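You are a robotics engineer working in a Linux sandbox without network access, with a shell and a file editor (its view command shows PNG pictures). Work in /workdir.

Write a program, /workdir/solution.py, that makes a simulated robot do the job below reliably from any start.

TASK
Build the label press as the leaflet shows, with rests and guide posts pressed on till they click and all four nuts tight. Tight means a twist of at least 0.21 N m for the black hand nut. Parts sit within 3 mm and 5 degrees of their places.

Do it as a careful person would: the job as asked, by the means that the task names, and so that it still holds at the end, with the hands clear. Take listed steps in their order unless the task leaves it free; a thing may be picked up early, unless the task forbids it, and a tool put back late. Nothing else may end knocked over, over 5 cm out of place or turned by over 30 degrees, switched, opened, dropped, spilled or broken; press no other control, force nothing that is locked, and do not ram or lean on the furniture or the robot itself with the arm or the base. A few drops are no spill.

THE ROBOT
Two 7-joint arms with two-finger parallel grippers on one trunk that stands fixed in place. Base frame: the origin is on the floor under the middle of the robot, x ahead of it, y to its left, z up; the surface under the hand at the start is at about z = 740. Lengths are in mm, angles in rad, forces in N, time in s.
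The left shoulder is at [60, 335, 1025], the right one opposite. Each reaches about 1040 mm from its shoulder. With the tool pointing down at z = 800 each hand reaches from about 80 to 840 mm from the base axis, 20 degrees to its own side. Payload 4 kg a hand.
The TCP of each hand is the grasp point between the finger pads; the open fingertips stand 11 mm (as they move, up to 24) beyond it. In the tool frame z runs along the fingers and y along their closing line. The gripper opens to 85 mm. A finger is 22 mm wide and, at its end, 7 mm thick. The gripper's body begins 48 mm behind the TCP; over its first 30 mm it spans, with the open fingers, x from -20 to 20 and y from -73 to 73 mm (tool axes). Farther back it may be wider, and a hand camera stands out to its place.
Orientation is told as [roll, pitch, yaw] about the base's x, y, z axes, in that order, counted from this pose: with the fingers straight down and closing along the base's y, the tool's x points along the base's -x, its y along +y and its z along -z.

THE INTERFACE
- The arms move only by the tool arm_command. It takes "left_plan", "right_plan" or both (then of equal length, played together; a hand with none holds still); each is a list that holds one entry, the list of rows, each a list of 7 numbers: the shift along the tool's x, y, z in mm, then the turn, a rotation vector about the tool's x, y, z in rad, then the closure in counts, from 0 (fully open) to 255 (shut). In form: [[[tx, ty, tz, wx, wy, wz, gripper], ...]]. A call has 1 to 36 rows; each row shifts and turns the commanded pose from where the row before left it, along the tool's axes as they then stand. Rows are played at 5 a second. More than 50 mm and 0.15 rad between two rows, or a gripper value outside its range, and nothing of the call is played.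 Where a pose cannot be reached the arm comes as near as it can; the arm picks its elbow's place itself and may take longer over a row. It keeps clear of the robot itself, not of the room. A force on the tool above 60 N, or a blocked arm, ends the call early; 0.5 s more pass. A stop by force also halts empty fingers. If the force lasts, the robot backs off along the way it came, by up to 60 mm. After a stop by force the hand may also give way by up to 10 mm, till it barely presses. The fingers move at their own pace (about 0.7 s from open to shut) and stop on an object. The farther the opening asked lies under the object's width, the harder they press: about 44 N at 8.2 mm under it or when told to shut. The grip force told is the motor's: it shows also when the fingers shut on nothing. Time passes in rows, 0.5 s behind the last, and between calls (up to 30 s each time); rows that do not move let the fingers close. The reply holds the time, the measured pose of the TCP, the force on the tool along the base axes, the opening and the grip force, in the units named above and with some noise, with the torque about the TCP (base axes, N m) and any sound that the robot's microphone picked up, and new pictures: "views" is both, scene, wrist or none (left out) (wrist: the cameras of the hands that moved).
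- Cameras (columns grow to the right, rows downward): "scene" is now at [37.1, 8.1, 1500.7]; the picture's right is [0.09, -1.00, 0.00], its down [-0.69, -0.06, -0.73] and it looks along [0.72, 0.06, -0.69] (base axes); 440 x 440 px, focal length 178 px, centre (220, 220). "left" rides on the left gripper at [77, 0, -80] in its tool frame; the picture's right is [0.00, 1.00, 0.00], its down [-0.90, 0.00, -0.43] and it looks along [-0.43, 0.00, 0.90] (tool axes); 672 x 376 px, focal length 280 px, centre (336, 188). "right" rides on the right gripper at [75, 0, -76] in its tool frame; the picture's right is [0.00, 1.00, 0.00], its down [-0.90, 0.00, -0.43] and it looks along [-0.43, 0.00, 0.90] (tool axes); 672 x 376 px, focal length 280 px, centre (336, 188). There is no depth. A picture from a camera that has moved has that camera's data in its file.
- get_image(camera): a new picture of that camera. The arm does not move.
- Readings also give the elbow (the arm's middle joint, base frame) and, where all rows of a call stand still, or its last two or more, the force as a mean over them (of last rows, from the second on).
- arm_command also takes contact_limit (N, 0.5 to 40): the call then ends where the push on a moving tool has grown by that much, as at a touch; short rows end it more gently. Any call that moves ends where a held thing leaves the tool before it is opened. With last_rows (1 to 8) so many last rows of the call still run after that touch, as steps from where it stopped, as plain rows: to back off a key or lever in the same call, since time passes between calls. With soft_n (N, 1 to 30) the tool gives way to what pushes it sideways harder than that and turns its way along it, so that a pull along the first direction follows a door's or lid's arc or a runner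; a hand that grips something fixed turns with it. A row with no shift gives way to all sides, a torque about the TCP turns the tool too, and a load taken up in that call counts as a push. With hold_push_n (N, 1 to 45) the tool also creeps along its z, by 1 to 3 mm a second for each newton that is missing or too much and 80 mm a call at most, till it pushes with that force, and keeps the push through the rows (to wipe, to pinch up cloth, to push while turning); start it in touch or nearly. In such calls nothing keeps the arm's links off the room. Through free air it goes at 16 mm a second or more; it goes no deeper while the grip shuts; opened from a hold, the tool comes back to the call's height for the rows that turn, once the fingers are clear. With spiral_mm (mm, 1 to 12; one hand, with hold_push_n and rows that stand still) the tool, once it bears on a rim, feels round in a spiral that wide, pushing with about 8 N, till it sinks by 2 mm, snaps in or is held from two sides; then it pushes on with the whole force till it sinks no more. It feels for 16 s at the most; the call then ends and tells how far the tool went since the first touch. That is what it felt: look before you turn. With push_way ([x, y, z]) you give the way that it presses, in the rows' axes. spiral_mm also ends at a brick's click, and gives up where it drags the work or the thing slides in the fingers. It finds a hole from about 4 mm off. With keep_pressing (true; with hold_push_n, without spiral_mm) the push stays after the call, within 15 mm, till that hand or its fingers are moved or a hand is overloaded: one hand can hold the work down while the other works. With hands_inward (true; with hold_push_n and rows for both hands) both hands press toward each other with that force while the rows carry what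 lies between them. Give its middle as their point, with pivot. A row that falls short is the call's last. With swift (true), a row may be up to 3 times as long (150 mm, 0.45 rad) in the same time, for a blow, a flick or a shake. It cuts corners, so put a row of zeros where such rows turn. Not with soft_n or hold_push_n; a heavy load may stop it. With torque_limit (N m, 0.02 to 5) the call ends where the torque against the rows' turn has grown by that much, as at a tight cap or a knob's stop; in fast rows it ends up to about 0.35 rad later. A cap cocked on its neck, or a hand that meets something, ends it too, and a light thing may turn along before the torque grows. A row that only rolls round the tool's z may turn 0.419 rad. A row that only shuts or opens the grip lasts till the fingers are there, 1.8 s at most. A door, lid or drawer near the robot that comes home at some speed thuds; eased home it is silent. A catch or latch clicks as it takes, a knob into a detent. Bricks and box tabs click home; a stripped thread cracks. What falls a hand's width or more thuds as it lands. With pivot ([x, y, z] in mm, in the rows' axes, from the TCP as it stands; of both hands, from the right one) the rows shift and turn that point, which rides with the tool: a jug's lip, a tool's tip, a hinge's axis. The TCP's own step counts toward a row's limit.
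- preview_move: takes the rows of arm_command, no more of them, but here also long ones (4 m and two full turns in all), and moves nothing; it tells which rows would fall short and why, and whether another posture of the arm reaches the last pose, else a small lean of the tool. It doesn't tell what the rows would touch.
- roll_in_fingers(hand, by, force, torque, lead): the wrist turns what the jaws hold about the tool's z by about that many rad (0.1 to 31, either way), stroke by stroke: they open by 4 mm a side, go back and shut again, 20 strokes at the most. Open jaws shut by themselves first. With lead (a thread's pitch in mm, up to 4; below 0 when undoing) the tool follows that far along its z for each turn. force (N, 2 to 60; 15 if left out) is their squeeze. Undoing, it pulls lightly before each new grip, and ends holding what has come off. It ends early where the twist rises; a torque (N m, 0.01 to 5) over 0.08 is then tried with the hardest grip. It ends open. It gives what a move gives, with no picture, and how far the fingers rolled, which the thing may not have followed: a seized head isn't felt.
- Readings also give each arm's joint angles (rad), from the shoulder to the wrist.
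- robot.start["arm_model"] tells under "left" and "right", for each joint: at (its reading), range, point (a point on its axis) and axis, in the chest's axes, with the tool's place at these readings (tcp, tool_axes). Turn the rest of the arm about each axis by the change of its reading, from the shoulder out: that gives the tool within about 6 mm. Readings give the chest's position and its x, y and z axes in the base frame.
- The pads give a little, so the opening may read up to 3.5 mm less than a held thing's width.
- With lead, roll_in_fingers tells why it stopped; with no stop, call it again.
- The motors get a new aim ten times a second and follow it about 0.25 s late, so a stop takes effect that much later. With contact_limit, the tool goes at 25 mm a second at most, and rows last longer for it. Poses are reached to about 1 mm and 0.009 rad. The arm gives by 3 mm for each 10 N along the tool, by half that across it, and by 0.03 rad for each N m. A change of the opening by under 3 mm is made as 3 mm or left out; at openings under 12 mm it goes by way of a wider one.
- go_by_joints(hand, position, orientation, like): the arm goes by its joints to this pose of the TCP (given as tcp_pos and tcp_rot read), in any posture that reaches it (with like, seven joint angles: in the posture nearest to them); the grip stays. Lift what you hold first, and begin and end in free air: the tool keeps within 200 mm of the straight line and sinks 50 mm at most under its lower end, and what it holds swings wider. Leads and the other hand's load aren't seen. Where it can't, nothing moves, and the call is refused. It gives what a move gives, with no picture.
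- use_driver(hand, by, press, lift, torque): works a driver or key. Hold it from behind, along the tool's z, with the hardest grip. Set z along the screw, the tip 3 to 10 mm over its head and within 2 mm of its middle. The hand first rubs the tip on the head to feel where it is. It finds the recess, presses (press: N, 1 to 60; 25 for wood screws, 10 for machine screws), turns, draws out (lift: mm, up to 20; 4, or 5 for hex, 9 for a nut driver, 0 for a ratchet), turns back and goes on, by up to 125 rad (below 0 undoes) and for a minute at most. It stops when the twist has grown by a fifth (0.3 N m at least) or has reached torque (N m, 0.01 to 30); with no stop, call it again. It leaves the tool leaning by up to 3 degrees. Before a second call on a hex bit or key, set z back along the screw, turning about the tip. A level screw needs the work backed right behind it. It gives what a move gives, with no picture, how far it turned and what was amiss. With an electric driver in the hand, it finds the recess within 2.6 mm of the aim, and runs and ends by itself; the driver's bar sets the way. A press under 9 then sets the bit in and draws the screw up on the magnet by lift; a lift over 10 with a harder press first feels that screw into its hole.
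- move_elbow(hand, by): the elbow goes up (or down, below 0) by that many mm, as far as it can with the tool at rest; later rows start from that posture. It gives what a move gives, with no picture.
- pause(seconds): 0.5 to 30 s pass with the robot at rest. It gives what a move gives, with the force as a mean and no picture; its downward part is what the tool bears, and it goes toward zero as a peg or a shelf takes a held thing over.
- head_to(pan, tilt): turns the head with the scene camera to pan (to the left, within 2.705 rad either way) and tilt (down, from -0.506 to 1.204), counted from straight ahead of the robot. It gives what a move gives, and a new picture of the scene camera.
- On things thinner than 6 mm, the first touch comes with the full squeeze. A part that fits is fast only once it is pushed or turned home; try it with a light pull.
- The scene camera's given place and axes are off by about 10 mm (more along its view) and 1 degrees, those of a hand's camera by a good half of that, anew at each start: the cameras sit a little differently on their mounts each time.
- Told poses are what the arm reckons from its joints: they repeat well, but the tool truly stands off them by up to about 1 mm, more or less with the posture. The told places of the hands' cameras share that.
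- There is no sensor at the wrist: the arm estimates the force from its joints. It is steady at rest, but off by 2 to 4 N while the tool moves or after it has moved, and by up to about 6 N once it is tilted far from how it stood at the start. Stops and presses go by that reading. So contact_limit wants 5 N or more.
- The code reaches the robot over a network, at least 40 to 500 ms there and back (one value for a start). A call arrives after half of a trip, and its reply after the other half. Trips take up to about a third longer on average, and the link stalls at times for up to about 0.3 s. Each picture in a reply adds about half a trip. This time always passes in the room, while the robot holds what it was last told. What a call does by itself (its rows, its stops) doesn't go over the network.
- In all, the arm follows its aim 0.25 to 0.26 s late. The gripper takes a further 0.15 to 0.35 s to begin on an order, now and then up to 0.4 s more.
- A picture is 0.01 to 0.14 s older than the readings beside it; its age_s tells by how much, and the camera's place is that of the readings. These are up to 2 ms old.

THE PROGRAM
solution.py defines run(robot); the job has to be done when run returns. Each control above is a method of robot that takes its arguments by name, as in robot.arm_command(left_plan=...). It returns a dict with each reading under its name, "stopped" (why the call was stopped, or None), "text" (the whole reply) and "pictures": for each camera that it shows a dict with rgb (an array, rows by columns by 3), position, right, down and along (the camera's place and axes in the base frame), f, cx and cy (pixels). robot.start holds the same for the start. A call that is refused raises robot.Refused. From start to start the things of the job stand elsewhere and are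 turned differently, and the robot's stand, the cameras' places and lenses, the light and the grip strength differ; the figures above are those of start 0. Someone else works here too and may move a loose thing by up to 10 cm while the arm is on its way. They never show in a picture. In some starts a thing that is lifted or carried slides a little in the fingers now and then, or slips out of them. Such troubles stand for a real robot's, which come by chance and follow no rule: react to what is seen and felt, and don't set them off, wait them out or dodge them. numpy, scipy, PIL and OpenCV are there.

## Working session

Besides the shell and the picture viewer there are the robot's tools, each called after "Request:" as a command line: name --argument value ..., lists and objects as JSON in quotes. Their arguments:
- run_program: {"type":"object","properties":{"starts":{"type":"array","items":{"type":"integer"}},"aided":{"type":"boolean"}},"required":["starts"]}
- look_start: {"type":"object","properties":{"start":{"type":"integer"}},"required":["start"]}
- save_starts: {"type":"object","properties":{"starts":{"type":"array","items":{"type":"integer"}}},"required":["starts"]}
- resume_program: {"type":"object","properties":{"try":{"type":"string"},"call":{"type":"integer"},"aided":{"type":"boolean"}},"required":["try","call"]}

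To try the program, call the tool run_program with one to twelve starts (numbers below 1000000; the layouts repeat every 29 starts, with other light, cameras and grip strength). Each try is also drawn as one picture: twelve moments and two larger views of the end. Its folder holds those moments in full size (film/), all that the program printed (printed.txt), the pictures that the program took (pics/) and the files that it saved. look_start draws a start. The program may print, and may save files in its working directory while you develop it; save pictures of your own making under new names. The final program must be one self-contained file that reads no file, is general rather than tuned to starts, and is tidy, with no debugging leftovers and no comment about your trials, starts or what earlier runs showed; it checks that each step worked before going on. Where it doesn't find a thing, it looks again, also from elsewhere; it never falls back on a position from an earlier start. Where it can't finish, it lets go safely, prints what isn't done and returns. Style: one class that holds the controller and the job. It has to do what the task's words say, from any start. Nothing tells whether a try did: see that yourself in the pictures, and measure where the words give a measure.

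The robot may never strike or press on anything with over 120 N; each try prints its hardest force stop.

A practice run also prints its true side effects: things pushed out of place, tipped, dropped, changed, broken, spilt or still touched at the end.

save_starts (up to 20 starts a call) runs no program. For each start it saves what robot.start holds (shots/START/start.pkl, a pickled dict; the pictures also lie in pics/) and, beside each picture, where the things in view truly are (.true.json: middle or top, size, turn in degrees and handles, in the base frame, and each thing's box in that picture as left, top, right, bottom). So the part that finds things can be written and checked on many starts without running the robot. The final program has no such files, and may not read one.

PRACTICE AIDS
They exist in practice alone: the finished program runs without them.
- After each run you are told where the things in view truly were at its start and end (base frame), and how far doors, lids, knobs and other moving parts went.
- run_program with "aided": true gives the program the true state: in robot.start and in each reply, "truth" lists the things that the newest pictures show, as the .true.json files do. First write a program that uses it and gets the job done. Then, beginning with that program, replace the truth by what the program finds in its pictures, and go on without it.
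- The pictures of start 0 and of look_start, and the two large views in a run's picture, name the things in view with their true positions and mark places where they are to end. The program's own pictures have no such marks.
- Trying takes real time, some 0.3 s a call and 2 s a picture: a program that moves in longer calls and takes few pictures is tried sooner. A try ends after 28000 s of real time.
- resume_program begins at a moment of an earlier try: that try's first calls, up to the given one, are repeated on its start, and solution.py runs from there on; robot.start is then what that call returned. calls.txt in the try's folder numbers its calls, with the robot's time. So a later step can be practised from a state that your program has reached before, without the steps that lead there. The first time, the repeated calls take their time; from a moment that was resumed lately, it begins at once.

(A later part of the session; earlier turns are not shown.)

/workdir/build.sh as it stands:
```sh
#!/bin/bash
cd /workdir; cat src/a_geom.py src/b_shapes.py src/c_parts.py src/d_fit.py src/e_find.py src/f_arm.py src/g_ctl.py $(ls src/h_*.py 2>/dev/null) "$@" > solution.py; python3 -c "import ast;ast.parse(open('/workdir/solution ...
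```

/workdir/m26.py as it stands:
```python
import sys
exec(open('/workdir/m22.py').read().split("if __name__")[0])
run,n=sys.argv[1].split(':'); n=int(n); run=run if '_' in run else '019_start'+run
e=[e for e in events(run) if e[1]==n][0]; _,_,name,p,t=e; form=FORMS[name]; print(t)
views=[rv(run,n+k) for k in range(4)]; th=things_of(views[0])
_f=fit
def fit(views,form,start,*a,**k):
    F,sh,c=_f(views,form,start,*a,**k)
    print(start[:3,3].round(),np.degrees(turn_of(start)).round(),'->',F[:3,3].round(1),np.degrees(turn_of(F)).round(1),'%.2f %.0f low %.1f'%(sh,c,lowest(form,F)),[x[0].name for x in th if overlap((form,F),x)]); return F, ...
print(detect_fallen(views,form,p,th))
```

```bash
cd /workdir && cat src/h_3_job.py; cat devwrap.py t1.py t_slip.py
```

```text
    # ------------------------------------------------------------ sliding the board

    def handle(self, hand, goal):
        """How a hand holds the board by a guide post or its bare pin: pose on the board, width."""
        place = pose((-70, 105.5 * SIDE[hand], 0))
        grips = ([(x, 0, 4, 0, 19) for x in (0, -5, -10)] if self.filled(place)
                 else [(0, 0, 2.5, 0, 10)])
        points = carry(inverse(self.board), self.obstacles(POST, self.board @ place))
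        points = points[norm(points[:, :2] - place[:2, 3]) > 11]
        plan = cheapest(
            SimpleNamespace(hand=hand, tool=tool, width=grip[4], cost=-grip[0] + sum(
                awkwardness(hand, board @ tool, grip[4] + 14, carry(board, points))
                for board in (self.board, goal)))
            for grip, lean, turn in product(grips, rad([25, 35, 45]), np.arange(-8, 9) * ROUND)
            for tool in [place @ flat(0, 0, 0, turn) @ grip_pose(grip, lean)])
        if not plan:
            raise RuntimeError("the board cannot be reached")
        return plan

    def lane(self, goal, count=6):
        """The board's poses on its way to the goal."""
        return [flat(*(self.board + share * (goal - self.board))[:3, 3],
                     (1 - share) * yaw_of(self.board) + share * yaw_of(goal))
                for share in np.linspace(0, 1, count)]

    def in_the_way(self, goal):
        """The loose parts that the board would meet, or come to stand too close to."""
        return [part for part in self.loose() if any(
            distance_to(BOARD, board, carry(part.frame, surface_of(part.form))) < room
            for board, room in zip(self.lane(goal), (-2, 6, 6, 6, 6, 25)))
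            and lowest(part.form, part.frame) < BOARD_TOP - 5]

    def slide_board(self, goal):
        """Slides the board over the table with both hands, unless its way proves not to be free."""
        plans = {hand: self.handle(hand, goal) for hand in SIDE}
        tools = {}
        self.park("right")
        for hand, plan in plans.items():
            self.closure[hand] = 0.0
            self.travel(hand, raised(self.board @ plan.tool, HOVER))
            view = self.look(hand)
            tools[hand] = self.see_board(view) @ plan.tool
            self.take_in(view)
        if self.missing() or self.in_the_way(goal):
            return
        if not all(self.come_down(hand, tools[hand], plan.width + 14) for hand, plan in plans.items()):
            raise RuntimeError("the board cannot be gripped")
        self.closure = {hand: closure_for(0) for hand in SIDE}
        self.play({hand: [self.aim[hand]] for hand in SIDE})
        if not all(self.grips(plan) for plan in plans.values()):
            raise RuntimeError("the board cannot be gripped")
        start, ahead = self.board, (goal - self.board)[:3, 3]
        goal = shifted(goal, 3 * ahead / max(norm(ahead), 3))      # the arms give a little
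        count = int(norm(ahead) / 8 + abs(yaw_of(goal) - yaw_of(start)) / 0.04) + 3
        self.play({hand: [board @ inverse(start) @ self.aim[hand] for board in self.lane(goal, count)]
                   for hand in SIDE})
        self.board = on_table(self.tool("left") @ inverse(plans["left"].tool))
        self.closure = {hand: closure_for(plans[hand].width + 14) for hand in SIDE}
        self.play({hand: [self.aim[hand]] for hand in SIDE})
        self.play({hand: [raised(self.aim[hand], z) for z in (10, 40, 75, 100)] for hand in SIDE})
        self.see_board(self.look("left"))

    def move_board(self, goals):
        """Clears the way to the one of the goals that takes least, and slides the board there."""
        for _ in range(12):
            self.account_for_parts()
            if any(alike(self.board, goal, 5, 0.04) for goal in goals):
                return
            goal = min(goals, key=lambda goal: len(self.in_the_way(goal)))
            parts = self.in_the_way(goal)
            if not parts:
                self.slide_board(goal)
            elif not self.set_aside(parts[0], parts[0].frame[:3, 3],
                                    [(BOARD, board) for board in self.lane(goal)]):
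                self.stand_up(parts[0])
        raise RuntimeError("the board could not be moved")

    def draw_board_near(self, form, goal, leans):
        """Keeps the board where the step can be done and its feet stay well on the table.
        The nuts need it close by, since they are turned with the hand straight down."""
        least, best, most = (105, 130, 500) if form.clicks or form is PLATEN else (92, 99, 140)
        if not (least < self.board[0, 3] - self.edge < most
                and self.plan(SimpleNamespace(form=form, frame=goal), goal, leans)):
            self.move_board([flat(self.edge + best, y, BOARD_TOP) for y in (0, 10, -10)])

    # ------------------------------------------------------------ fitting the parts

    def see_held(self, view, plan):
        """Measures how the part sits in the fingers."""
        form, frame = plan.part.form, view.tool @ plan.held
        about = flat(*carry(view.tool, (0, 0, 15))[:2], frame[2, 3], heading_of(view.tool))
        spread = (2, 2, 1.5, *np.array([2, 2, 6]) * 1e-4 * radius_of(form))
        frame, share, _ = max((fit([view], form, start, spread, (), (6, 4, 3, 2, 1.5), about)
                               for start in (frame, search(view, form, [frame], 8))),
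                              key=lambda result: result[1])
        if share < 0.45:
            raise RuntimeError(f"the {form.name} is not in the fingers as it should be")
        plan.held = inverse(view.tool) @ frame
        return frame

    def line_up(self, plan, place, height):
        """Holds the part over its place on the board; gives the tool's pose with the part home."""
        hand, form = plan.hand, plan.part.form
        for _ in range(3):
            view = self.look(hand)
            held = self.see_held(view, plan)
            seat = self.see_board(view, [(form, held)]) @ place @ plan.goal_turn
            seat = flat(*seat[:3, 3], yaw_of(held if form.period == ROUND else seat))
            tool = seat @ inverse(plan.held)
            self.aim[hand] = view.tool
            if alike(seat, raised(held, seat[2, 3] - held[2, 3]), 3, 0.03):
                break
            self.move(hand, raised(tool, height))
        return tool

    def put_on(self, plan, place, entry):
        """Sets the held part onto its pins or studs; gives the tool's pose with the part home.
        A part with holes that comes down on their tips feels round for them."""
        hand, form = plan.hand, plan.part.form
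        limit, deepest, enough = 15, -3, 0.6 * (entry if form.clicks else min(entry, 8))
        if form is NUT:
            limit, deepest, enough = 7, entry - 7, entry - 2
        for _ in range(3):
            tool = self.line_up(plan, place, entry + 12)
            if self.move(hand, raised(tool, entry + 4), step=8):
                break
            caught = all(self.touch(hand, raised(tool, deepest), limit) + deepest > enough
                         for _ in range(2))
            if caught and form is not BAR:
                self.play({hand: [self.aim[hand]] * 5}, hold_push_n=max(8, limit - 3), spiral_mm=3,
                          push_way=(-self.tool(hand)[2, :3]).tolist())
                self.aim[hand] = self.tool(hand)
                tool = shifted(tool, (self.aim[hand] - tool)[:3, 3] * (1, 1, 0))
            if self.tool(hand)[2, 3] - tool[2, 3] < enough or form is NUT:
                return tool
            self.move(hand, raised(tool, entry + 12), step=8)
        raise RuntimeError(f"the {form.name} would not go on")

    def press_on(self, plan, tool):
        """Lets go of a rest or post and presses it down with the fingertips till it clicks."""
        hand = plan.hand
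        top = carry(tool @ plan.held, (0, 0, plan.part.form.rods[:, 4].max()))
        press = shifted(tool, top - carry(tool, (-8, 0, fingertip(0))))
        self.let_go(hand, plan.width + 8, 45)
        for force in (26, 33, 40):
            if not self.clicked:
                self.set_jaws(hand, 0)
                self.aim[hand] = self.tool(hand)
                self.move(hand, raised(press, 12))
                self.touch(hand, raised(press, -18), force)
                self.move(hand, raised(press, 30))
        return self.clicked

    def tighten(self, plan, tool):
        """Lets the nut settle on its stud and centres the hand on it. Then screws it down till
        the twist has twice risen to well over what is asked."""
        hand, turned, stops = plan.hand, 0.0, 0
        centred = pose([*(tool @ plan.held)[:2, 3], tool[2, 3] + 3], tool[:3, :3])
        self.held = None
        self.set_jaws(hand, plan.width + 14)
        self.move(hand, raised(centred, 3), step=4)
        while stops < 2 and turned < 100:
            before = self.reading[hand + "_joint angles"][6]
            stops += "rose to the torque" in self.call(
                "roll_in_fingers", hand=hand, by=31, lead=1.25, torque=0.42 if turned < 55 else 0.3)
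            rolled = re.search(r"fingers rolled: (\S+)", self.reading["text"])
            turned += max(float(rolled[1]) if rolled else 0, 5)
            self.aim[hand] = self.tool(hand)
            self.set_jaws(hand, plan.width + 14)
            back = SIDE[hand] * (before - self.reading[hand + "_joint angles"][6])
            self.play({hand: [self.aim[hand] @ flat(0, 0, 0, turn)
                              for turn in np.linspace(0, back, int(abs(back) / 0.35) + 2)]})
            self.move(hand, centred, step=4)
        return stops > 0

    def sits(self, hand, form, place):
        """Whether the pictures show a part in its place; in doubt, from several sides."""
        views = [self.look(hand)]
        for _ in range(2):
            seat = self.see_board(views[0], [(form, self.board @ place)]) @ place
            frame, share, _ = fit(views, form, seat, (2, 2, 2, 0.02, 0.02, 0.02), self.things())
            if share > 0.6 and alike(seat, frame, 3, rad(4)):
                return True
            if len(views) == 1:
                views = self.look_round(seat[:3, 3])
        return False

    def check_again(self, form, place, entry):
        """Makes sure that a part which merely lies in its place is still there, or puts it back."""
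        for part in self.fitted():
            if part.form is form:
                self.look_at("left", (self.board @ place)[:3, 3], 220)
                self.lose(part, self.board @ place)
                if self.sits("left", form, place):
                    part.place = place
        self.fit_part(form, place, entry)

    def fit_part(self, form, place, entry):
        """One step of the leaflet. A nut has to come tight, a rest or post has to click, and
        any other part has to show in its place."""
        if self.filled(place):
            return
        if form.covers and not any(part.form is form for part in self.fitted()):
            self.check_again(*next(step for step in STEPS if step[0] is form.covers))
        leans, reached = ((0.0,), raised(place, entry)) if form is NUT else (LEANS, place)
        self.account_for_parts()
        self.draw_board_near(form, self.board @ reached, leans)
        plan = self.take(form, self.board @ reached, leans)
        hand, part = plan.hand, plan.part
        self.bring(plan, raised(self.board @ place @ plan.goal_turn, entry + 12))
        self.clicked = False
        tool = self.put_on(plan, place, entry)
        self.lose(part, self.board @ place)
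        fasten = self.tighten if form is NUT else self.press_on if form.clicks else None
        if fasten and fasten(plan, tool):
            part.place = place
        self.let_go(hand, max(plan.width + 8, self.opening(hand)), (tool - self.aim[hand])[2, 3] + HOVER)
        self.set_jaws(hand, 85)
        if fasten:
            self.see_board(self.look(hand))
        elif self.sits(hand, form, place):
            part.place = place
        if part.place is None:
            raise RuntimeError(f"the {form.name} does not sit in its place")

    # ------------------------------------------------------------ the whole job

    def clear_hands(self):
        """Sets down what is held, and takes both hands up and away."""
        for hand in SIDE:
            self.aim[hand] = self.tool(hand)
        if self.held:
            plan = self.held
            now = self.tool(plan.hand) @ plan.held
            for spot in self.free_spots(plan.part, now[:3, 3], [now]):
                if awkwardness(plan.hand, spot @ inverse(plan.held), plan.opening,
                               self.obstacles(plan.part.form, spot, plan.part)) < np.inf:
                    self.put_down(plan, spot)
                    self.lose(plan.part, spot)
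                    break
        for hand in SIDE:
            if self.aim[hand][2, 3] < 900:
                self.let_go(hand, self.opening(hand) + 10, 50)
        self.park(*SIDE)

    def attempt(self, step):
        """Does a step; after a mishap it clears the hands, looks at the board and tries again."""
        for number in range(6):
            try:
                if number:
                    self.clear_hands()
                if number and self.board is not None:
                    self.see_board(self.look_at("left", self.board[:3, 3], 290, rad(-20)), (), 110)
                return step()
            except (RuntimeError, self.robot.Refused) as error:
                trouble = error
        raise trouble

    def steps(self):
        return [("look over the table", self.survey),
                *((f"fit a {step[0].name}", partial(self.fit_part, *step)) for step in STEPS),
                ("slide the press back", lambda: self.move_board([self.board_home]))]

    def build(self):
        steps = self.steps()
        try:
            while steps:
                self.attempt(steps[0][1])
                steps.pop(0)
            print("The press is built.")
        except Exception as error:
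            print(f"Stopped: {error}. Not done: {', '.join(name for name, _ in steps)}.")
        try:
            self.attempt(self.clear_hands)
        except Exception as error:
            print(f"The hands could not be taken clear: {error}.")


def run(robot):
    PressBuilder(robot).build()


# ================= development wrapper
import pickle as _pk, time as _time, os as _os, traceback as _tb
np.set_printoptions(precision=2,suppress=True,linewidth=200)
_FORMS={f.name:f for f in PARTS}
def _fmt(a):
    if isinstance(a,(float,np.floating)): return '%.2f'%a
    if isinstance(a,np.ndarray) and a.shape==(4,4): return '<%.1f %.1f %.1f | %.1f %.1f %.1f>'%(*a[:3,3],*np.degrees(Rotation.from_matrix(a[:3,:3]).as_euler('xyz')))
    return str(a)
_fit=fit; _last=[None]
def fit(*a,**k):
    r=_fit(*a,**k); _last[0]=(a[2],*r); return r
class Dev(PressBuilder):
    nview=0; ncall=0; KEEP=('aim','closure','mount','offset','board','board_home','edge','nview','ncall')
    def note(self,*a):
        with open('log.txt','a') as f: f.write(' '.join(_fmt(x) for x in a)+'\n')
    def say(self,*a):
        self.note(*a); print(' '.join(_fmt(x) for x in a))
    def call(self,control,**k):
        self.ncall+=1
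        s=super().call(control,**k); r=self.reading
        hands=[h for h in SIDE if h+'_plan' in k or k.get('hand')==h] or list(SIDE)
        extra=[l for l in r['text'].split('\n') if not l.startswith(('left_','right_','chest','head','time_s','left joints','right joints'))]
        for h in hands:
            T=self.tool(h); n=len(k[h+'_plan'][0]) if h+'_plan' in k else control
            A=self.aim[h]
            for row in k.get(h+'_plan',[[]])[0]: A=A@pose(row[:3],row[3:6])
            e=np.degrees(turn_of(T@inverse(A)))
            self.note(f"  #{self.ncall} {r['time_s']} {h[0]} {n} {np.round(T[:3,3],1)} hd {np.degrees(heading_of(T)):.0f} err {np.round((T-A)[:3,3],1)} {np.round(e,1)} F {r[h+'_force']} T {r[h+'_torque']} op {r[h+'_opening']}/{r[h+'_gripper_force']} J {np.round(r[h+'_joint angles'],1)}",' '.join(extra)[:700])
        return s
    def look(self,hand):
        v=super().look(hand); self.ncall+=1; self.nview+=1; v.n=self.nview; v.hand=hand; v.call=self.ncall
        _pk.dump(dict({k:x for k,x in vars(v).items() if k not in('image','tensor','masks')},rgb=self._rgb,truth=self._truth,board=self.board,world=[(p.form.name,p.frame) for p in self.loose()],fitted=[(p.form.name,p.place) for p in self.fitted()],held=self.held and (self.held.part.form.name,self.held.held)),open(f'view_{self.nview}.pkl','wb'))
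        self.note(f"  #{self.ncall} view {self.nview} {hand}")
        return v
    def take_in(self,view,*a,**k):
        was=[p.frame for p in self.parts]; super().take_in(view,*a,**k)
        ch=[(p.form.name.split()[-1],None if w is None else w[:2,3].round().tolist(),None if p.frame is None else p.frame[:2,3].round().tolist()) for p,w in zip(self.parts,was) if (w is None)!=(p.frame is None) or (w is not None and norm((w-p.frame)[:3,3])>6)]
        if ch: self.note('  take_in',' '.join(f'{n}:{a}->{b}' for n,a,b in ch))
    def pick(self,plan):
        t=plan.part.frame@plan.tool
        self.note('pick',plan.part.form.name,plan.part.frame,plan.hand,'cost',plan.cost,'w',plan.width,plan.opening,'hd %.0f lean %.0f'%(np.degrees(heading_of(t)),180-np.degrees(tilt_of(t))))
        ok=super().pick(plan); self.note('picked',ok); return ok
    def see_held(self,view,plan):
        was=view.tool@plan.held
        _pk.dump((plan.part.form.name,was),open(f'held_{view.n}.pkl','wb'))
        try: return super().see_held(view,plan)
        finally:
            f=_last[0][1]; H=flat(*was[:3,3],heading_of(view.tool))
            self.note('  held',f,'share',_last[0][2],'moved',(inverse(H)@f)[:3,3],np.degrees(H[:3,:3].T@turn_of(f@inverse(was))))
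    def see_board(self,view,*a,**k):
        try: return super().see_board(view,*a,**k)
        finally: self.note('  board',_last[0][1],'share',*_last[0][2:])
    def sits(self,hand,form,place):
        n=self.nview; ok=super().sits(hand,form,place); seat,f,share,_=_last[0]
        self.note('check',ok,'views',self.nview-n,share,(inverse(seat)@f)[:3,3],np.degrees(turn_of(inverse(seat)@f))); return ok
    def put_on(self,plan,place,entry):
        t=super().put_on(plan,place,entry); self.note('put_on left',self.tool(plan.hand)[2,3]-t[2,3]); return t
    def touch(self,hand,goal,limit,*a):
        left=super().touch(hand,goal,limit,*a); self.note('  touch',limit,'left',left); return left
    def look_closely(self,part,point):
        t=_time.process_time(); super().look_closely(part,point)
        self.note('closely',part.form.name,np.array(point),'views',self.nview-3,'->',part.frame,'cpu',_time.process_time()-t)
    def find(self,part):
        self.note('find',part.form.name,part.last,'fallen',part.fallen); super().find(part); self.note('found',part.frame)
    def stand_up(self,part):
        self.note('stand_up',part.form.name,part.frame); super().stand_up(part)
    def put_down(self,plan,spot):
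        self.note('put_down',plan.part.form.name,spot,plan.hand,'w',plan.width,'tool',spot@inverse(plan.held)); super().put_down(plan,spot)
    def slide_board(self,goal):
        self.note('slide',self.board,'->',goal); super().slide_board(goal); self.note('slid',self.board)
    def save(self,i):
        D={k:getattr(self,k) for k in self.KEEP if hasattr(self,k)}
        D['parts']=[(p.form.name,{k:x for k,x in vars(p).items() if k!='form'}) for p in self.parts]
        _pk.dump(D,open(f'state_{i}.pkl','wb'))
    def load(self,D):
        D=dict(D); self.held=None; self.clicked=False; self.edge=510.
        for k,x in D.items(): setattr(self,k,[SimpleNamespace(**{'form':_FORMS[n],'last':None,'fallen':False,**d}) for n,d in x] if k=='parts' else x)
        if 'board_home' not in D: self.board_home=self.board
    first=0; last=99
    def steps(self):
        def wrapped(i,name,step):
            tries=[0]
            def go():
                if not tries[0]: self.save(i); self.note('=== step',i,name,'after call',self.ncall,'t',self.reading['time_s'])
                tries[0]+=1
                try: step()
                except Exception as e:
                    self.say('TROUBLE step',i,repr(e)); self.note(_tb.format_exc()); raise
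                self.save(i+1)
            return go
        return [(name,wrapped(i,name,step)) for i,(name,step) in enumerate(super().steps()) if self.first<=i<=self.last]
    def clear_hands(self):
        self.note('clear_hands')
        try: super().clear_hands()
        except Exception as e:
            self.say('TROUBLE clearing',repr(e)); self.note(_tb.format_exc()); raise
    def go(self,first=0,last=99):
        self.first,self.last=first,last; self.build(); self.say('calls',self.ncall,'t',self.reading['time_s'])
class _Spy:
    def __init__(self,robot): self._r=robot
    def __getattr__(self,k): return getattr(self._r,k)
    def get_image(self,camera):
        r=self._r.get_image(camera=camera); self.owner._rgb=r['pictures'][camera]['rgb']; self.owner._truth=r.get('truth'); return r
def dev(robot,state=None,cls=None):
    spy=_Spy(robot)
    if state is not None:
        import base64
        D=_pk.loads(base64.b64decode(state))
        st=dict(robot.start); st['pictures']={h:dict(position=[0,0,0],right=[1,0,0],down=[0,1,0],along=[0,0,1]) for h in SIDE}; spy.start=st
    b=(cls or Dev)(spy); spy.owner=b
    if state is not None: b.load(D)
    return b
def run(robot):
    dev(robot).go()
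import inspect as _insp
class Slippy(Dev):
    """lets go of the carried part at a random row"""
    P=0.45; rng=None; streak=0
    def call(self,control,**k):
        if self.reading['time_s']>5200 and not getattr(self,'late',0): self.late=1; raise ValueError('late')
        if self.rng is None: self.rng=np.random.default_rng(int(abs(self.reading['left_tcp_pos'][0]*977+self.reading['right_tcp_pos'][1]*131+SEED*7919)))
        fn=[f.function for f in _insp.stack(0)[1:5]]
        if self.held and 'bring' in fn and 'put_down' not in fn and control=='arm_command':
            if self.streak<1 and self.rng.random()<self.P:
                self.streak+=1
                h=self.held.hand; rows=[list(r) for r in k[h+'_plan'][0]]
                i=int(self.rng.integers(1,len(rows))); rows=rows[:i+3]
                for r in rows[i:]: r[6]=closure_for(self.held.width+10)
                self.note('INJECT',self.held.part.form.name,'row',i,'of',len(k[h+'_plan'][0]))
                super().call(control,**{h+'_plan':[rows]}); self.closure[h]=closure_for(self.held.width+10)
                return 'the held thing left the tool'
            self.streak=0
        return super().call(control,**k)
    def attempt(self,step):
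        seen=[]
        def guarded():
            try: step()
            except RuntimeError as e:
                if 'slipped' not in str(e) and str(e) in seen: raise KeyError(str(e))
                seen.append(str(e)); raise
        try: super().attempt(guarded)
        except (KeyError,RuntimeError) as e:
            self.say('GIVEN UP',e); self.clear_hands()
            raise
    def tighten(self,plan,tool):
        if FAST:
            self.held=None; self.call("roll_in_fingers",hand=plan.hand,by=4,lead=1.25,torque=0.3); self.aim[plan.hand]=self.tool(plan.hand); self.closure[plan.hand]=closure_for(self.opening(plan.hand))
            self.play({plan.hand:[raised(self.aim[plan.hand],z) for z in (10,40,70)]}); self.settle(plan.hand); self.travel(plan.hand,raised(tool,60)); return True
        return super().tighten(plan,tool)
SEED=0; FAST=False
def run(robot):
    dev(robot,cls=Slippy).go()
```

```bash
cd /workdir && (OMP_NUM_THREADS=1 python3 m26.py 030_start130:43 2>&1 | tail -8; timeout 500 python3 fake.py 3 2>&1 | tail -5)
```

```text
[611. 324. 747.] [-25. -87.  19.] -> [611.4 324.9 747.5] [-25.1 -87.3  19.1] 0.85 265 low 738.5 []
[611. 323. 750.] [-25. -87.  19.] -> [611.4 324.9 747.5] [-25.1 -87.2  19.1] 0.86 265 low 738.5 []
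[614. 325. 749.] [-25. -87.  19.] -> [611.4 324.9 747.5] [-25.1 -87.3  19.1] 0.84 265 low 738.4 []
[611. 325. 749.] [-25. -87.  19.] -> [611.4 324.9 747.5] [-25.1 -87.2  19.1] 0.86 265 low 738.5 []
[[  0.03   0.06  -1.   611.35]
 [  0.47   0.88   0.07 324.87]
 [  0.88  -0.47   0.   748.97]
 [  0.     0.     0.     1.  ]]
  close 0.2 ['play', 'bring', 'fit_part', 'go', 'attempt'] 0 29 [ 754. -457.  772.]
The press is built.
calls 359 t 532.00
cpu 33 carries 21
```

```bash
cd /workdir && cat src/c_parts.py src/f_arm.py
```

```text
# ---------------------------------------------------------------- the press and its parts
# Each part's frame: x toward the back of the press, y to the left, z up from its underside.
# The board's frame lies in its top face. A grip is (x, y, z of the fingers' lowest corner,
# heading, width); "period" is the turn about z after which a part is the same again.

TABLE = 740.0
BOARD_TOP = TABLE + 25.5
TABLE_AREA = (512.0, 1000.0, -645.0, 645.0)
QUARTER = np.pi / 2
ROUND = rad(15)


def board_shape():
    edges = [rectangle(-119.6, 119.6, -134.6, 134.6, 0, wall=-25.5, step=6),
             rectangle(-119.6, 119.6, -134.6, 134.6, -25.5, weight=0.5, wall=25.5, step=6),
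             rectangle(-60.5, 0.5, -52.5, 52.5, 0, painted=True),
             rectangle(53, 63, -80, 80, 14, weight=0.5)]
    rods = []
    for side in (-1, 1):
        edges += [circle(-95, side * 60, 0, 11.3, painted=True),
                  circle(-70, side * 105.5, 0, 11.3, painted=True)]
        for x, y, radius, height in ((-30, 35, 4, 6.5), (-95, 60, 4, 6.5), (-70, 105.5, 5, 14),
                                     (64, 112, 4, 31.5), (106, 112, 4, 45.5)):
            rods.append((x, side * y, radius, 0, height))
            edges.append(circle(x, side * y, height, radius - 0.5, weight=0.3, count=12))
    boxes = [(-120, 120, -135, 135, TABLE - BOARD_TOP, 0), (53, 63, -80, 80, 0, 14)]
    return shape(edges, boxes, rods, name="press board", colour="brown", count=1,
                 face=0.0, period=2 * np.pi)


def slab_shape(x, y, height, holes, groove=None, **facts):
    """A block with two through holes; groove is the level of the face that has one."""
    edges = [uprights(-x, x, -y, y, 0, height, weight=0.4)]
    for z in (0, height):
        spans = ((-x, -5.2), (5.2, x)) if z == groove else ((-x, x),)
        edges += [rectangle(*span, -y, y, z, wall=height - 2 * z, step=2.5, most=26)
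                  for span in spans]
        edges += [circle(*hole, z, 4.5, wall=height - 2 * z) for hole in holes]
    return shape(edges, [(-x, x, -y, y, 0, height)], face=height, period=np.pi, **facts)


def round_shape(body, stubs=(), rings=(), **facts):
    """The body and the stubs on its ends are (radius, z0, z1); rings are (z, radius, weight)."""
    radius, z0, z1 = body
    edges = [circle(0, 0, z0, radius, weight=0.6, wall=z1 - z0, count=32),
             circle(0, 0, z1, radius, wall=z0 - z1, count=32)]
    edges += [circle(0, 0, z, r, weight=weight, count=32) for z, r, weight in rings]
    return shape(edges, rods=[(0, 0, *rod) for rod in (body, *stubs)], outlined=[(0, 0, *body)],
                 body=shape(rods=(0, 0, *body)), face=z1, period=ROUND, **facts)


def bar_shape():
    edges = [rectangle(-21, 21, -100, 100, 10, most=36)]
    boxes, rods = [(-21, 21, -100, 100, 0, 10), (8, 16, -124, 124, 1, 9)], []
    for side in (-1, 1):
        edges += [circle(-5, side * 55, 36, 3.4, count=16)]
        edges += [line((x, side * 103, 5), (x, side * 122, 5), weight=0.25) for x in (8, 16)]
        rods.append((-5, side * 55, 4, 10, 36))
    grips = [(-5, side * 55, 12.5, heading, 8) for side in (-1, 1) for heading in (0, np.pi)]
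    return shape(edges, boxes, rods, name="hinge bar", colour="steel", count=1, face=10.0,
                 body=shape(boxes=boxes[0]), period=2 * np.pi, tumbles=False, grips=grips)


def screen_shape():
    edges = [rectangle(-75.7, 75.7, -95, 95, 17, step=5), rectangle(-56, 56, -75, 75, 17, step=5),
             rectangle(60.3, 109.9, -74.7, 74.7, 17.8, step=5)]
    edges += [circle(95.9, side * 55, 17.8, 4.5) for side in (-1, 1)]
    wood = [(-75.7, -56, -95, 95, 0, 17), (56, 75.7, -95, 95, 0, 17),
            (-75.7, 75.7, 75, 95, 0, 17), (-75.7, 75.7, -95, -75, 0, 17)]
    grips = [(25, side * 85, 3.5, heading, 20) for side in (-1, 1) for heading in (0, np.pi)]
    boxes = wood + [(60.3, 109.9, -75, 75, 15, 17.8), (-56, 56, -75, 75, -0.2, 0.4)]
    return shape(edges, boxes, name="printing screen", colour="wood", body=shape(boxes=wood),
                 count=1, face=17.0, period=2 * np.pi, tumbles=False, covers=PLATEN, grips=grips)


BOARD = board_shape()
BAR = bar_shape()
PLATEN = slab_shape(28, 50, 9, [(0, -35), (0, 35)], name="white platen", colour="white", count=1,
                    grips=[(0, 0, 1.8, QUARTER, 56)])
SCREEN = screen_shape()
STRIP = slab_shape(9.5, 74.8, 9.3, [(0, -55), (0, 55)], name="brass strip", colour="brass", count=1,
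                   grips=[(0, 0, 1.8, QUARTER, 19)])
BLOCK = slab_shape(33, 11, 20, [(-21, 0), (21, 0)], groove=20, name="blue bearing block",
                   colour="blue", count=2, grips=[(-3, 0, 2.5, 0, 22), (0, 0, 2.5, QUARTER, 66)])
TOP = slab_shape(33, 11, 14, [(-21, 0), (21, 0)], groove=0, name="yellow bearing top",
                 colour="yellow", count=2, covers=BAR,
                 grips=[(19, 0, 2, 0, 22), (0, 0, 2, QUARTER, 66)])
REST = round_shape((9, 0, 11.6), (), [(0, 4.7, 1)], name="red rubber rest", colour="red", count=2,
                   clicks=True, grips=[(0, 0, 2, 0, 18)])
POST = round_shape((9.5, 0, 25), [(4.5, 25, 30)], [(30, 4.5, 0.4), (0, 5.2, 1)],
                   name="white guide post", colour="white", count=2,
                   clicks=True, grips=[(0, 0, 4, 0, 19), (-7, 0, 4, 0, 19)])
NUT = round_shape((14.6, 4.5, 15.5), [(8.3, 0, 4.5)],
                  [(15.5, 7.5, 1), (15.5, 4.3, 1), (0, 8.3, 1), (0, 4.5, 1)],
                  name="black hand nut", colour="black", count=4, grips=[(0, 0, 3, 0, 29.5)])
PARTS = (SCREEN, BAR, PLATEN, STRIP, BLOCK, TOP, NUT, POST, REST)

# The leaflet's steps: the part, its place on the board, and the height over that place at
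# which it first meets its pins or studs.
STEPS = [(form, pose(place), entry) for form, place, entry in (
    (PLATEN, (-30, 0, 0), 6.5),
    (REST, (-95, 60, 0), 6.5), (REST, (-95, -60, 0), 6.5),
    (POST, (-70, 105.5, 0), 14), (POST, (-70, -105.5, 0), 14),
    (BLOCK, (85, 112, 0), 45.5), (BLOCK, (85, -112, 0), 45.5),
    (BAR, (73, 0, 14), 8),
    (TOP, (85, 112, 20), 25.5), (TOP, (85, -112, 20), 25.5),
    (NUT, (106, -112, 34), 11.5), (NUT, (106, 112, 34), 11.5),
    (SCREEN, (-27.9, 0, 12.3), 26),
    (STRIP, (68, 0, 30), 20.5),
    (NUT, (68, -55, 39.5), 11.5), (NUT, (68, 55, 39.5), 11.5),
)]


# ---------------------------------------------------------------- reach and ways

SIDE = {"left": 1, "right": -1}
WRIST = 309.5                        # from the TCP back to the wrist's centre
REACH = 718.0                        # from the shoulder to the wrist's centre, at most
FOLDED = 275.0                       # and at least
LEAN = rad(25)                       # at this lean the hand's camera looks straight down
LEANS = (LEAN, rad(35), rad(12))
QUARTER_TURNS = rad([(-25, 65), (65, -25)])
HOVER = 75.0
CLEARANCE = 14.0
SAG = 12.0                           # by how much a carried part may droop in the fingers


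def heading_of(tool):
    return np.arctan2(tool[0, 1], -tool[1, 1])


def from_shoulder(hand, point):
    return point - np.array([60, 335 * SIDE[hand], 1025])


def bearing(hand, point):
    x, y, _ = from_shoulder(hand, point)
    return np.arctan2(y, x)


def stretch(hand, tool):
    """How far the wrist stands from the shoulder; infinite beyond the last joint's range."""
    wrist = carry(tool, (0, 0, -WRIST))
    twisted = abs(heading_of(tool) - bearing(hand, wrist)) > rad(150)
    return np.inf if twisted else norm(from_shoulder(hand, wrist))


def within_reach(hand, tool, reach=REACH):
    """The tool pose, drawn level toward the shoulder as far as is needed."""
    arm = from_shoulder(hand, carry(tool, (0, 0, -WRIST)))
    share = np.sqrt(reach ** 2 - arm[2] ** 2) / norm(arm[:2])
    return shifted(tool, arm * (1, 1, 0) * min(0, share - 1))


def between(start, goal, share):
    """A tool pose on the way from start to goal; the heading never passes the back."""
    a, b = heading_of(start), heading_of(goal)
    first, last = flat(0, 0, 0, -a) @ start, flat(0, 0, 0, -b) @ goal
    turned = first @ pose(turn=share * turn_of(inverse(first) @ last))
    turned = flat(0, 0, 0, a + share * (b - a)) @ turned
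    return pose((start + share * (goal - start))[:3, 3], turned[:3, :3])


def way(start, goal, step):
    """Tool poses, one for each row, at most step mm apart; quick ways begin and end slowly."""
    turn = sum(norm(turn_of(inverse(between(start, goal, s)) @ between(start, goal, s + 0.25)))
               for s in (0, 0.25, 0.5, 0.75))
    count = int(np.ceil(max(norm((goal - start)[:3, 3]) / step, turn / 0.13) - 1e-3))
    sizes = np.ones(count) if step < 10 or count == 0 else np.array([0.4, *np.ones(count), 0.3])
    return [between(start, goal, share) for share in np.cumsum(sizes) / max(sizes.sum(), 1)]


def skimming(tools, load, things):
    """The tool poses, each at the height where the load's points pass clear over the things."""
    ground = cv2.dilate(height_map(things), np.ones((9, 9)))
    ground[ground > TABLE] += SAG
    heights = np.array([tool[2, 3] + CLEARANCE + depths_in(ground, carry(tool, load)).max()
                        for tool in tools])
    rows_apart = np.abs(np.subtract.outer(*[np.arange(len(tools))] * 2))
    heights = (heights - 24 * np.maximum(rows_apart - 1, 0)).max(1)
    return [raised(tool, height - tool[2, 3]) for tool, height in zip(tools, heights)]


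# ---------------------------------------------------------------- grips

def closure_for(opening):
    return float(np.interp(opening, (0, 18.4, 35.2, 52.4, 68.3, 85), (255, 200, 150, 100, 50, 0)))


def grip_pose(grip, lean):
    """The tool's pose in a part's frame."""
    x, y, z, heading, width = grip
    tool = tool_pose((0, 0, 0), heading, lean)
    behind = np.interp(lean, (0, rad(20)), (11, 4))
    corner = carry(flat(x, y, z, heading), (-behind, 0, 0))
    return shifted(tool, corner - carry(tool, (-11, 0, fingertip(width))))


def level_grips(form, frame, lean, new_lean):
    """Grips with a level closing line across a part that lies in any way: the tool's pose, the
    width, and how far off the middle it is. The fingers stay over the part's underside, also
    when they have swung to the new lean, and their pads cover the places they close on."""
    is_round, axes = form.period == ROUND, frame[:3, :3].T
    points = carry(frame, surface_of(form if is_round else body_of(form)))
    if is_round and abs(axes[2, 2]) > 0.99:
        headings = np.arange(-4, 5) * rad(30)
    else:
        axes = [axes[2], np.cross(axes[2], (0, 0, 1))] if is_round else axes
        headings = [np.arctan2(sign * x, -sign * y) for x, y, z in axes for sign in (-1, 1)
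                    if abs(z) < np.hypot(x, y)]
    for heading, aside in product(headings, (0, -0.15, 0.15, -0.3, 0.3)):
        level = flat(*carry(frame, middle_of(form)), heading)
        local = carry(inverse(level), points)
        off, width = aside * np.ptp(local[:, 0]), np.ptp(local[:, 1])
        if width > 70:
            continue
        local = local[np.abs(local[:, 0] - off) < 11]
        centre, tip = (local.min(0) + local.max(0)) / 2, fingertip(width)
        tool = tool_pose(carry(level, (off, *centre[1:])), heading, lean) @ pose((0, 0, 5 - tip))
        for each in (new_lean, lean):
            up = tool[:3, :3] @ tool_pose(centre, heading, each)[2, :3]
            corners = carry(tool, [(-11, 0, tip), (11, 0, tip)])
            tool = shifted(tool, up * max(0, (points @ up).min() + 2 - (corners @ up).min()))
        x, y, z = carry(inverse(tool) @ level, local).T
        bites = [np.minimum(11 - np.abs(x), tip - z)[side > side.max() - 0.5].max()
                 for side in (y, -y)]
        if (min(bites) if is_round else max(bites)) > 2.5:
            yield tool, width, abs(aside)


def awkwardness(hand, tool, opening, obstacles):
    """The cost of a tool pose: infinite out of reach or too close to the obstacle points."""
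    close, far = sorted(stretch(hand, raised(tool, by)) for by in (0, 40))
    if close < FOLDED or far > REACH or lowest(hand_shape(round(opening)), tool) < TABLE + 0.5:
        return np.inf
    camera_high = tilt_of(tool) > rad(139) and tool[2, 0] > -0.1
    within = 55 + opening / 2 if camera_high else 320
    near = obstacles[np.square(obstacles - tool[:3, 3]).sum(1) < within ** 2]
    room = distance_to(hand_shape(round(opening)), tool, near)
    return (np.inf if room < 1 else 3 * max(0, 8 - room) + 0.2 * max(0, far - 690)
            + 4 * abs(heading_of(tool) - bearing(hand, tool[:3, 3])))


def best_turn(hand, form, frame, tool_in_part, opening, obstacles):
    """Of the turns that leave a part the same, the best for this hand: (cost, turn)."""
    turns = [flat(0, 0, 0, turn) for turn in np.arange(0, 2 * np.pi - 0.01, form.period)]
    costs = [awkwardness(hand, frame @ turn @ tool_in_part, opening, obstacles) for turn in turns]
    return min(costs), turns[np.argmin(costs)]


def cheapest(plans):
    return min((plan for plan in plans if plan and plan.cost < np.inf),
               key=lambda plan: plan.cost, default=None)


def camera_pose(picture):
    axes = np.array([picture["right"], picture["down"], picture["along"]]).T
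    return pose(picture["position"], Rotation.from_matrix(axes).as_matrix())
```

```bash
cd /workdir && rm -rf src_v6 && cp -r src src_v6 && ./build.sh devwrap.py t_slip.py && (nohup sh -c "OMP_NUM_THREADS=1 python3 m22.py '021*' > v/e021.txt 2>&1" >/dev/null 2>&1 &)
```

```text
(no output)
```

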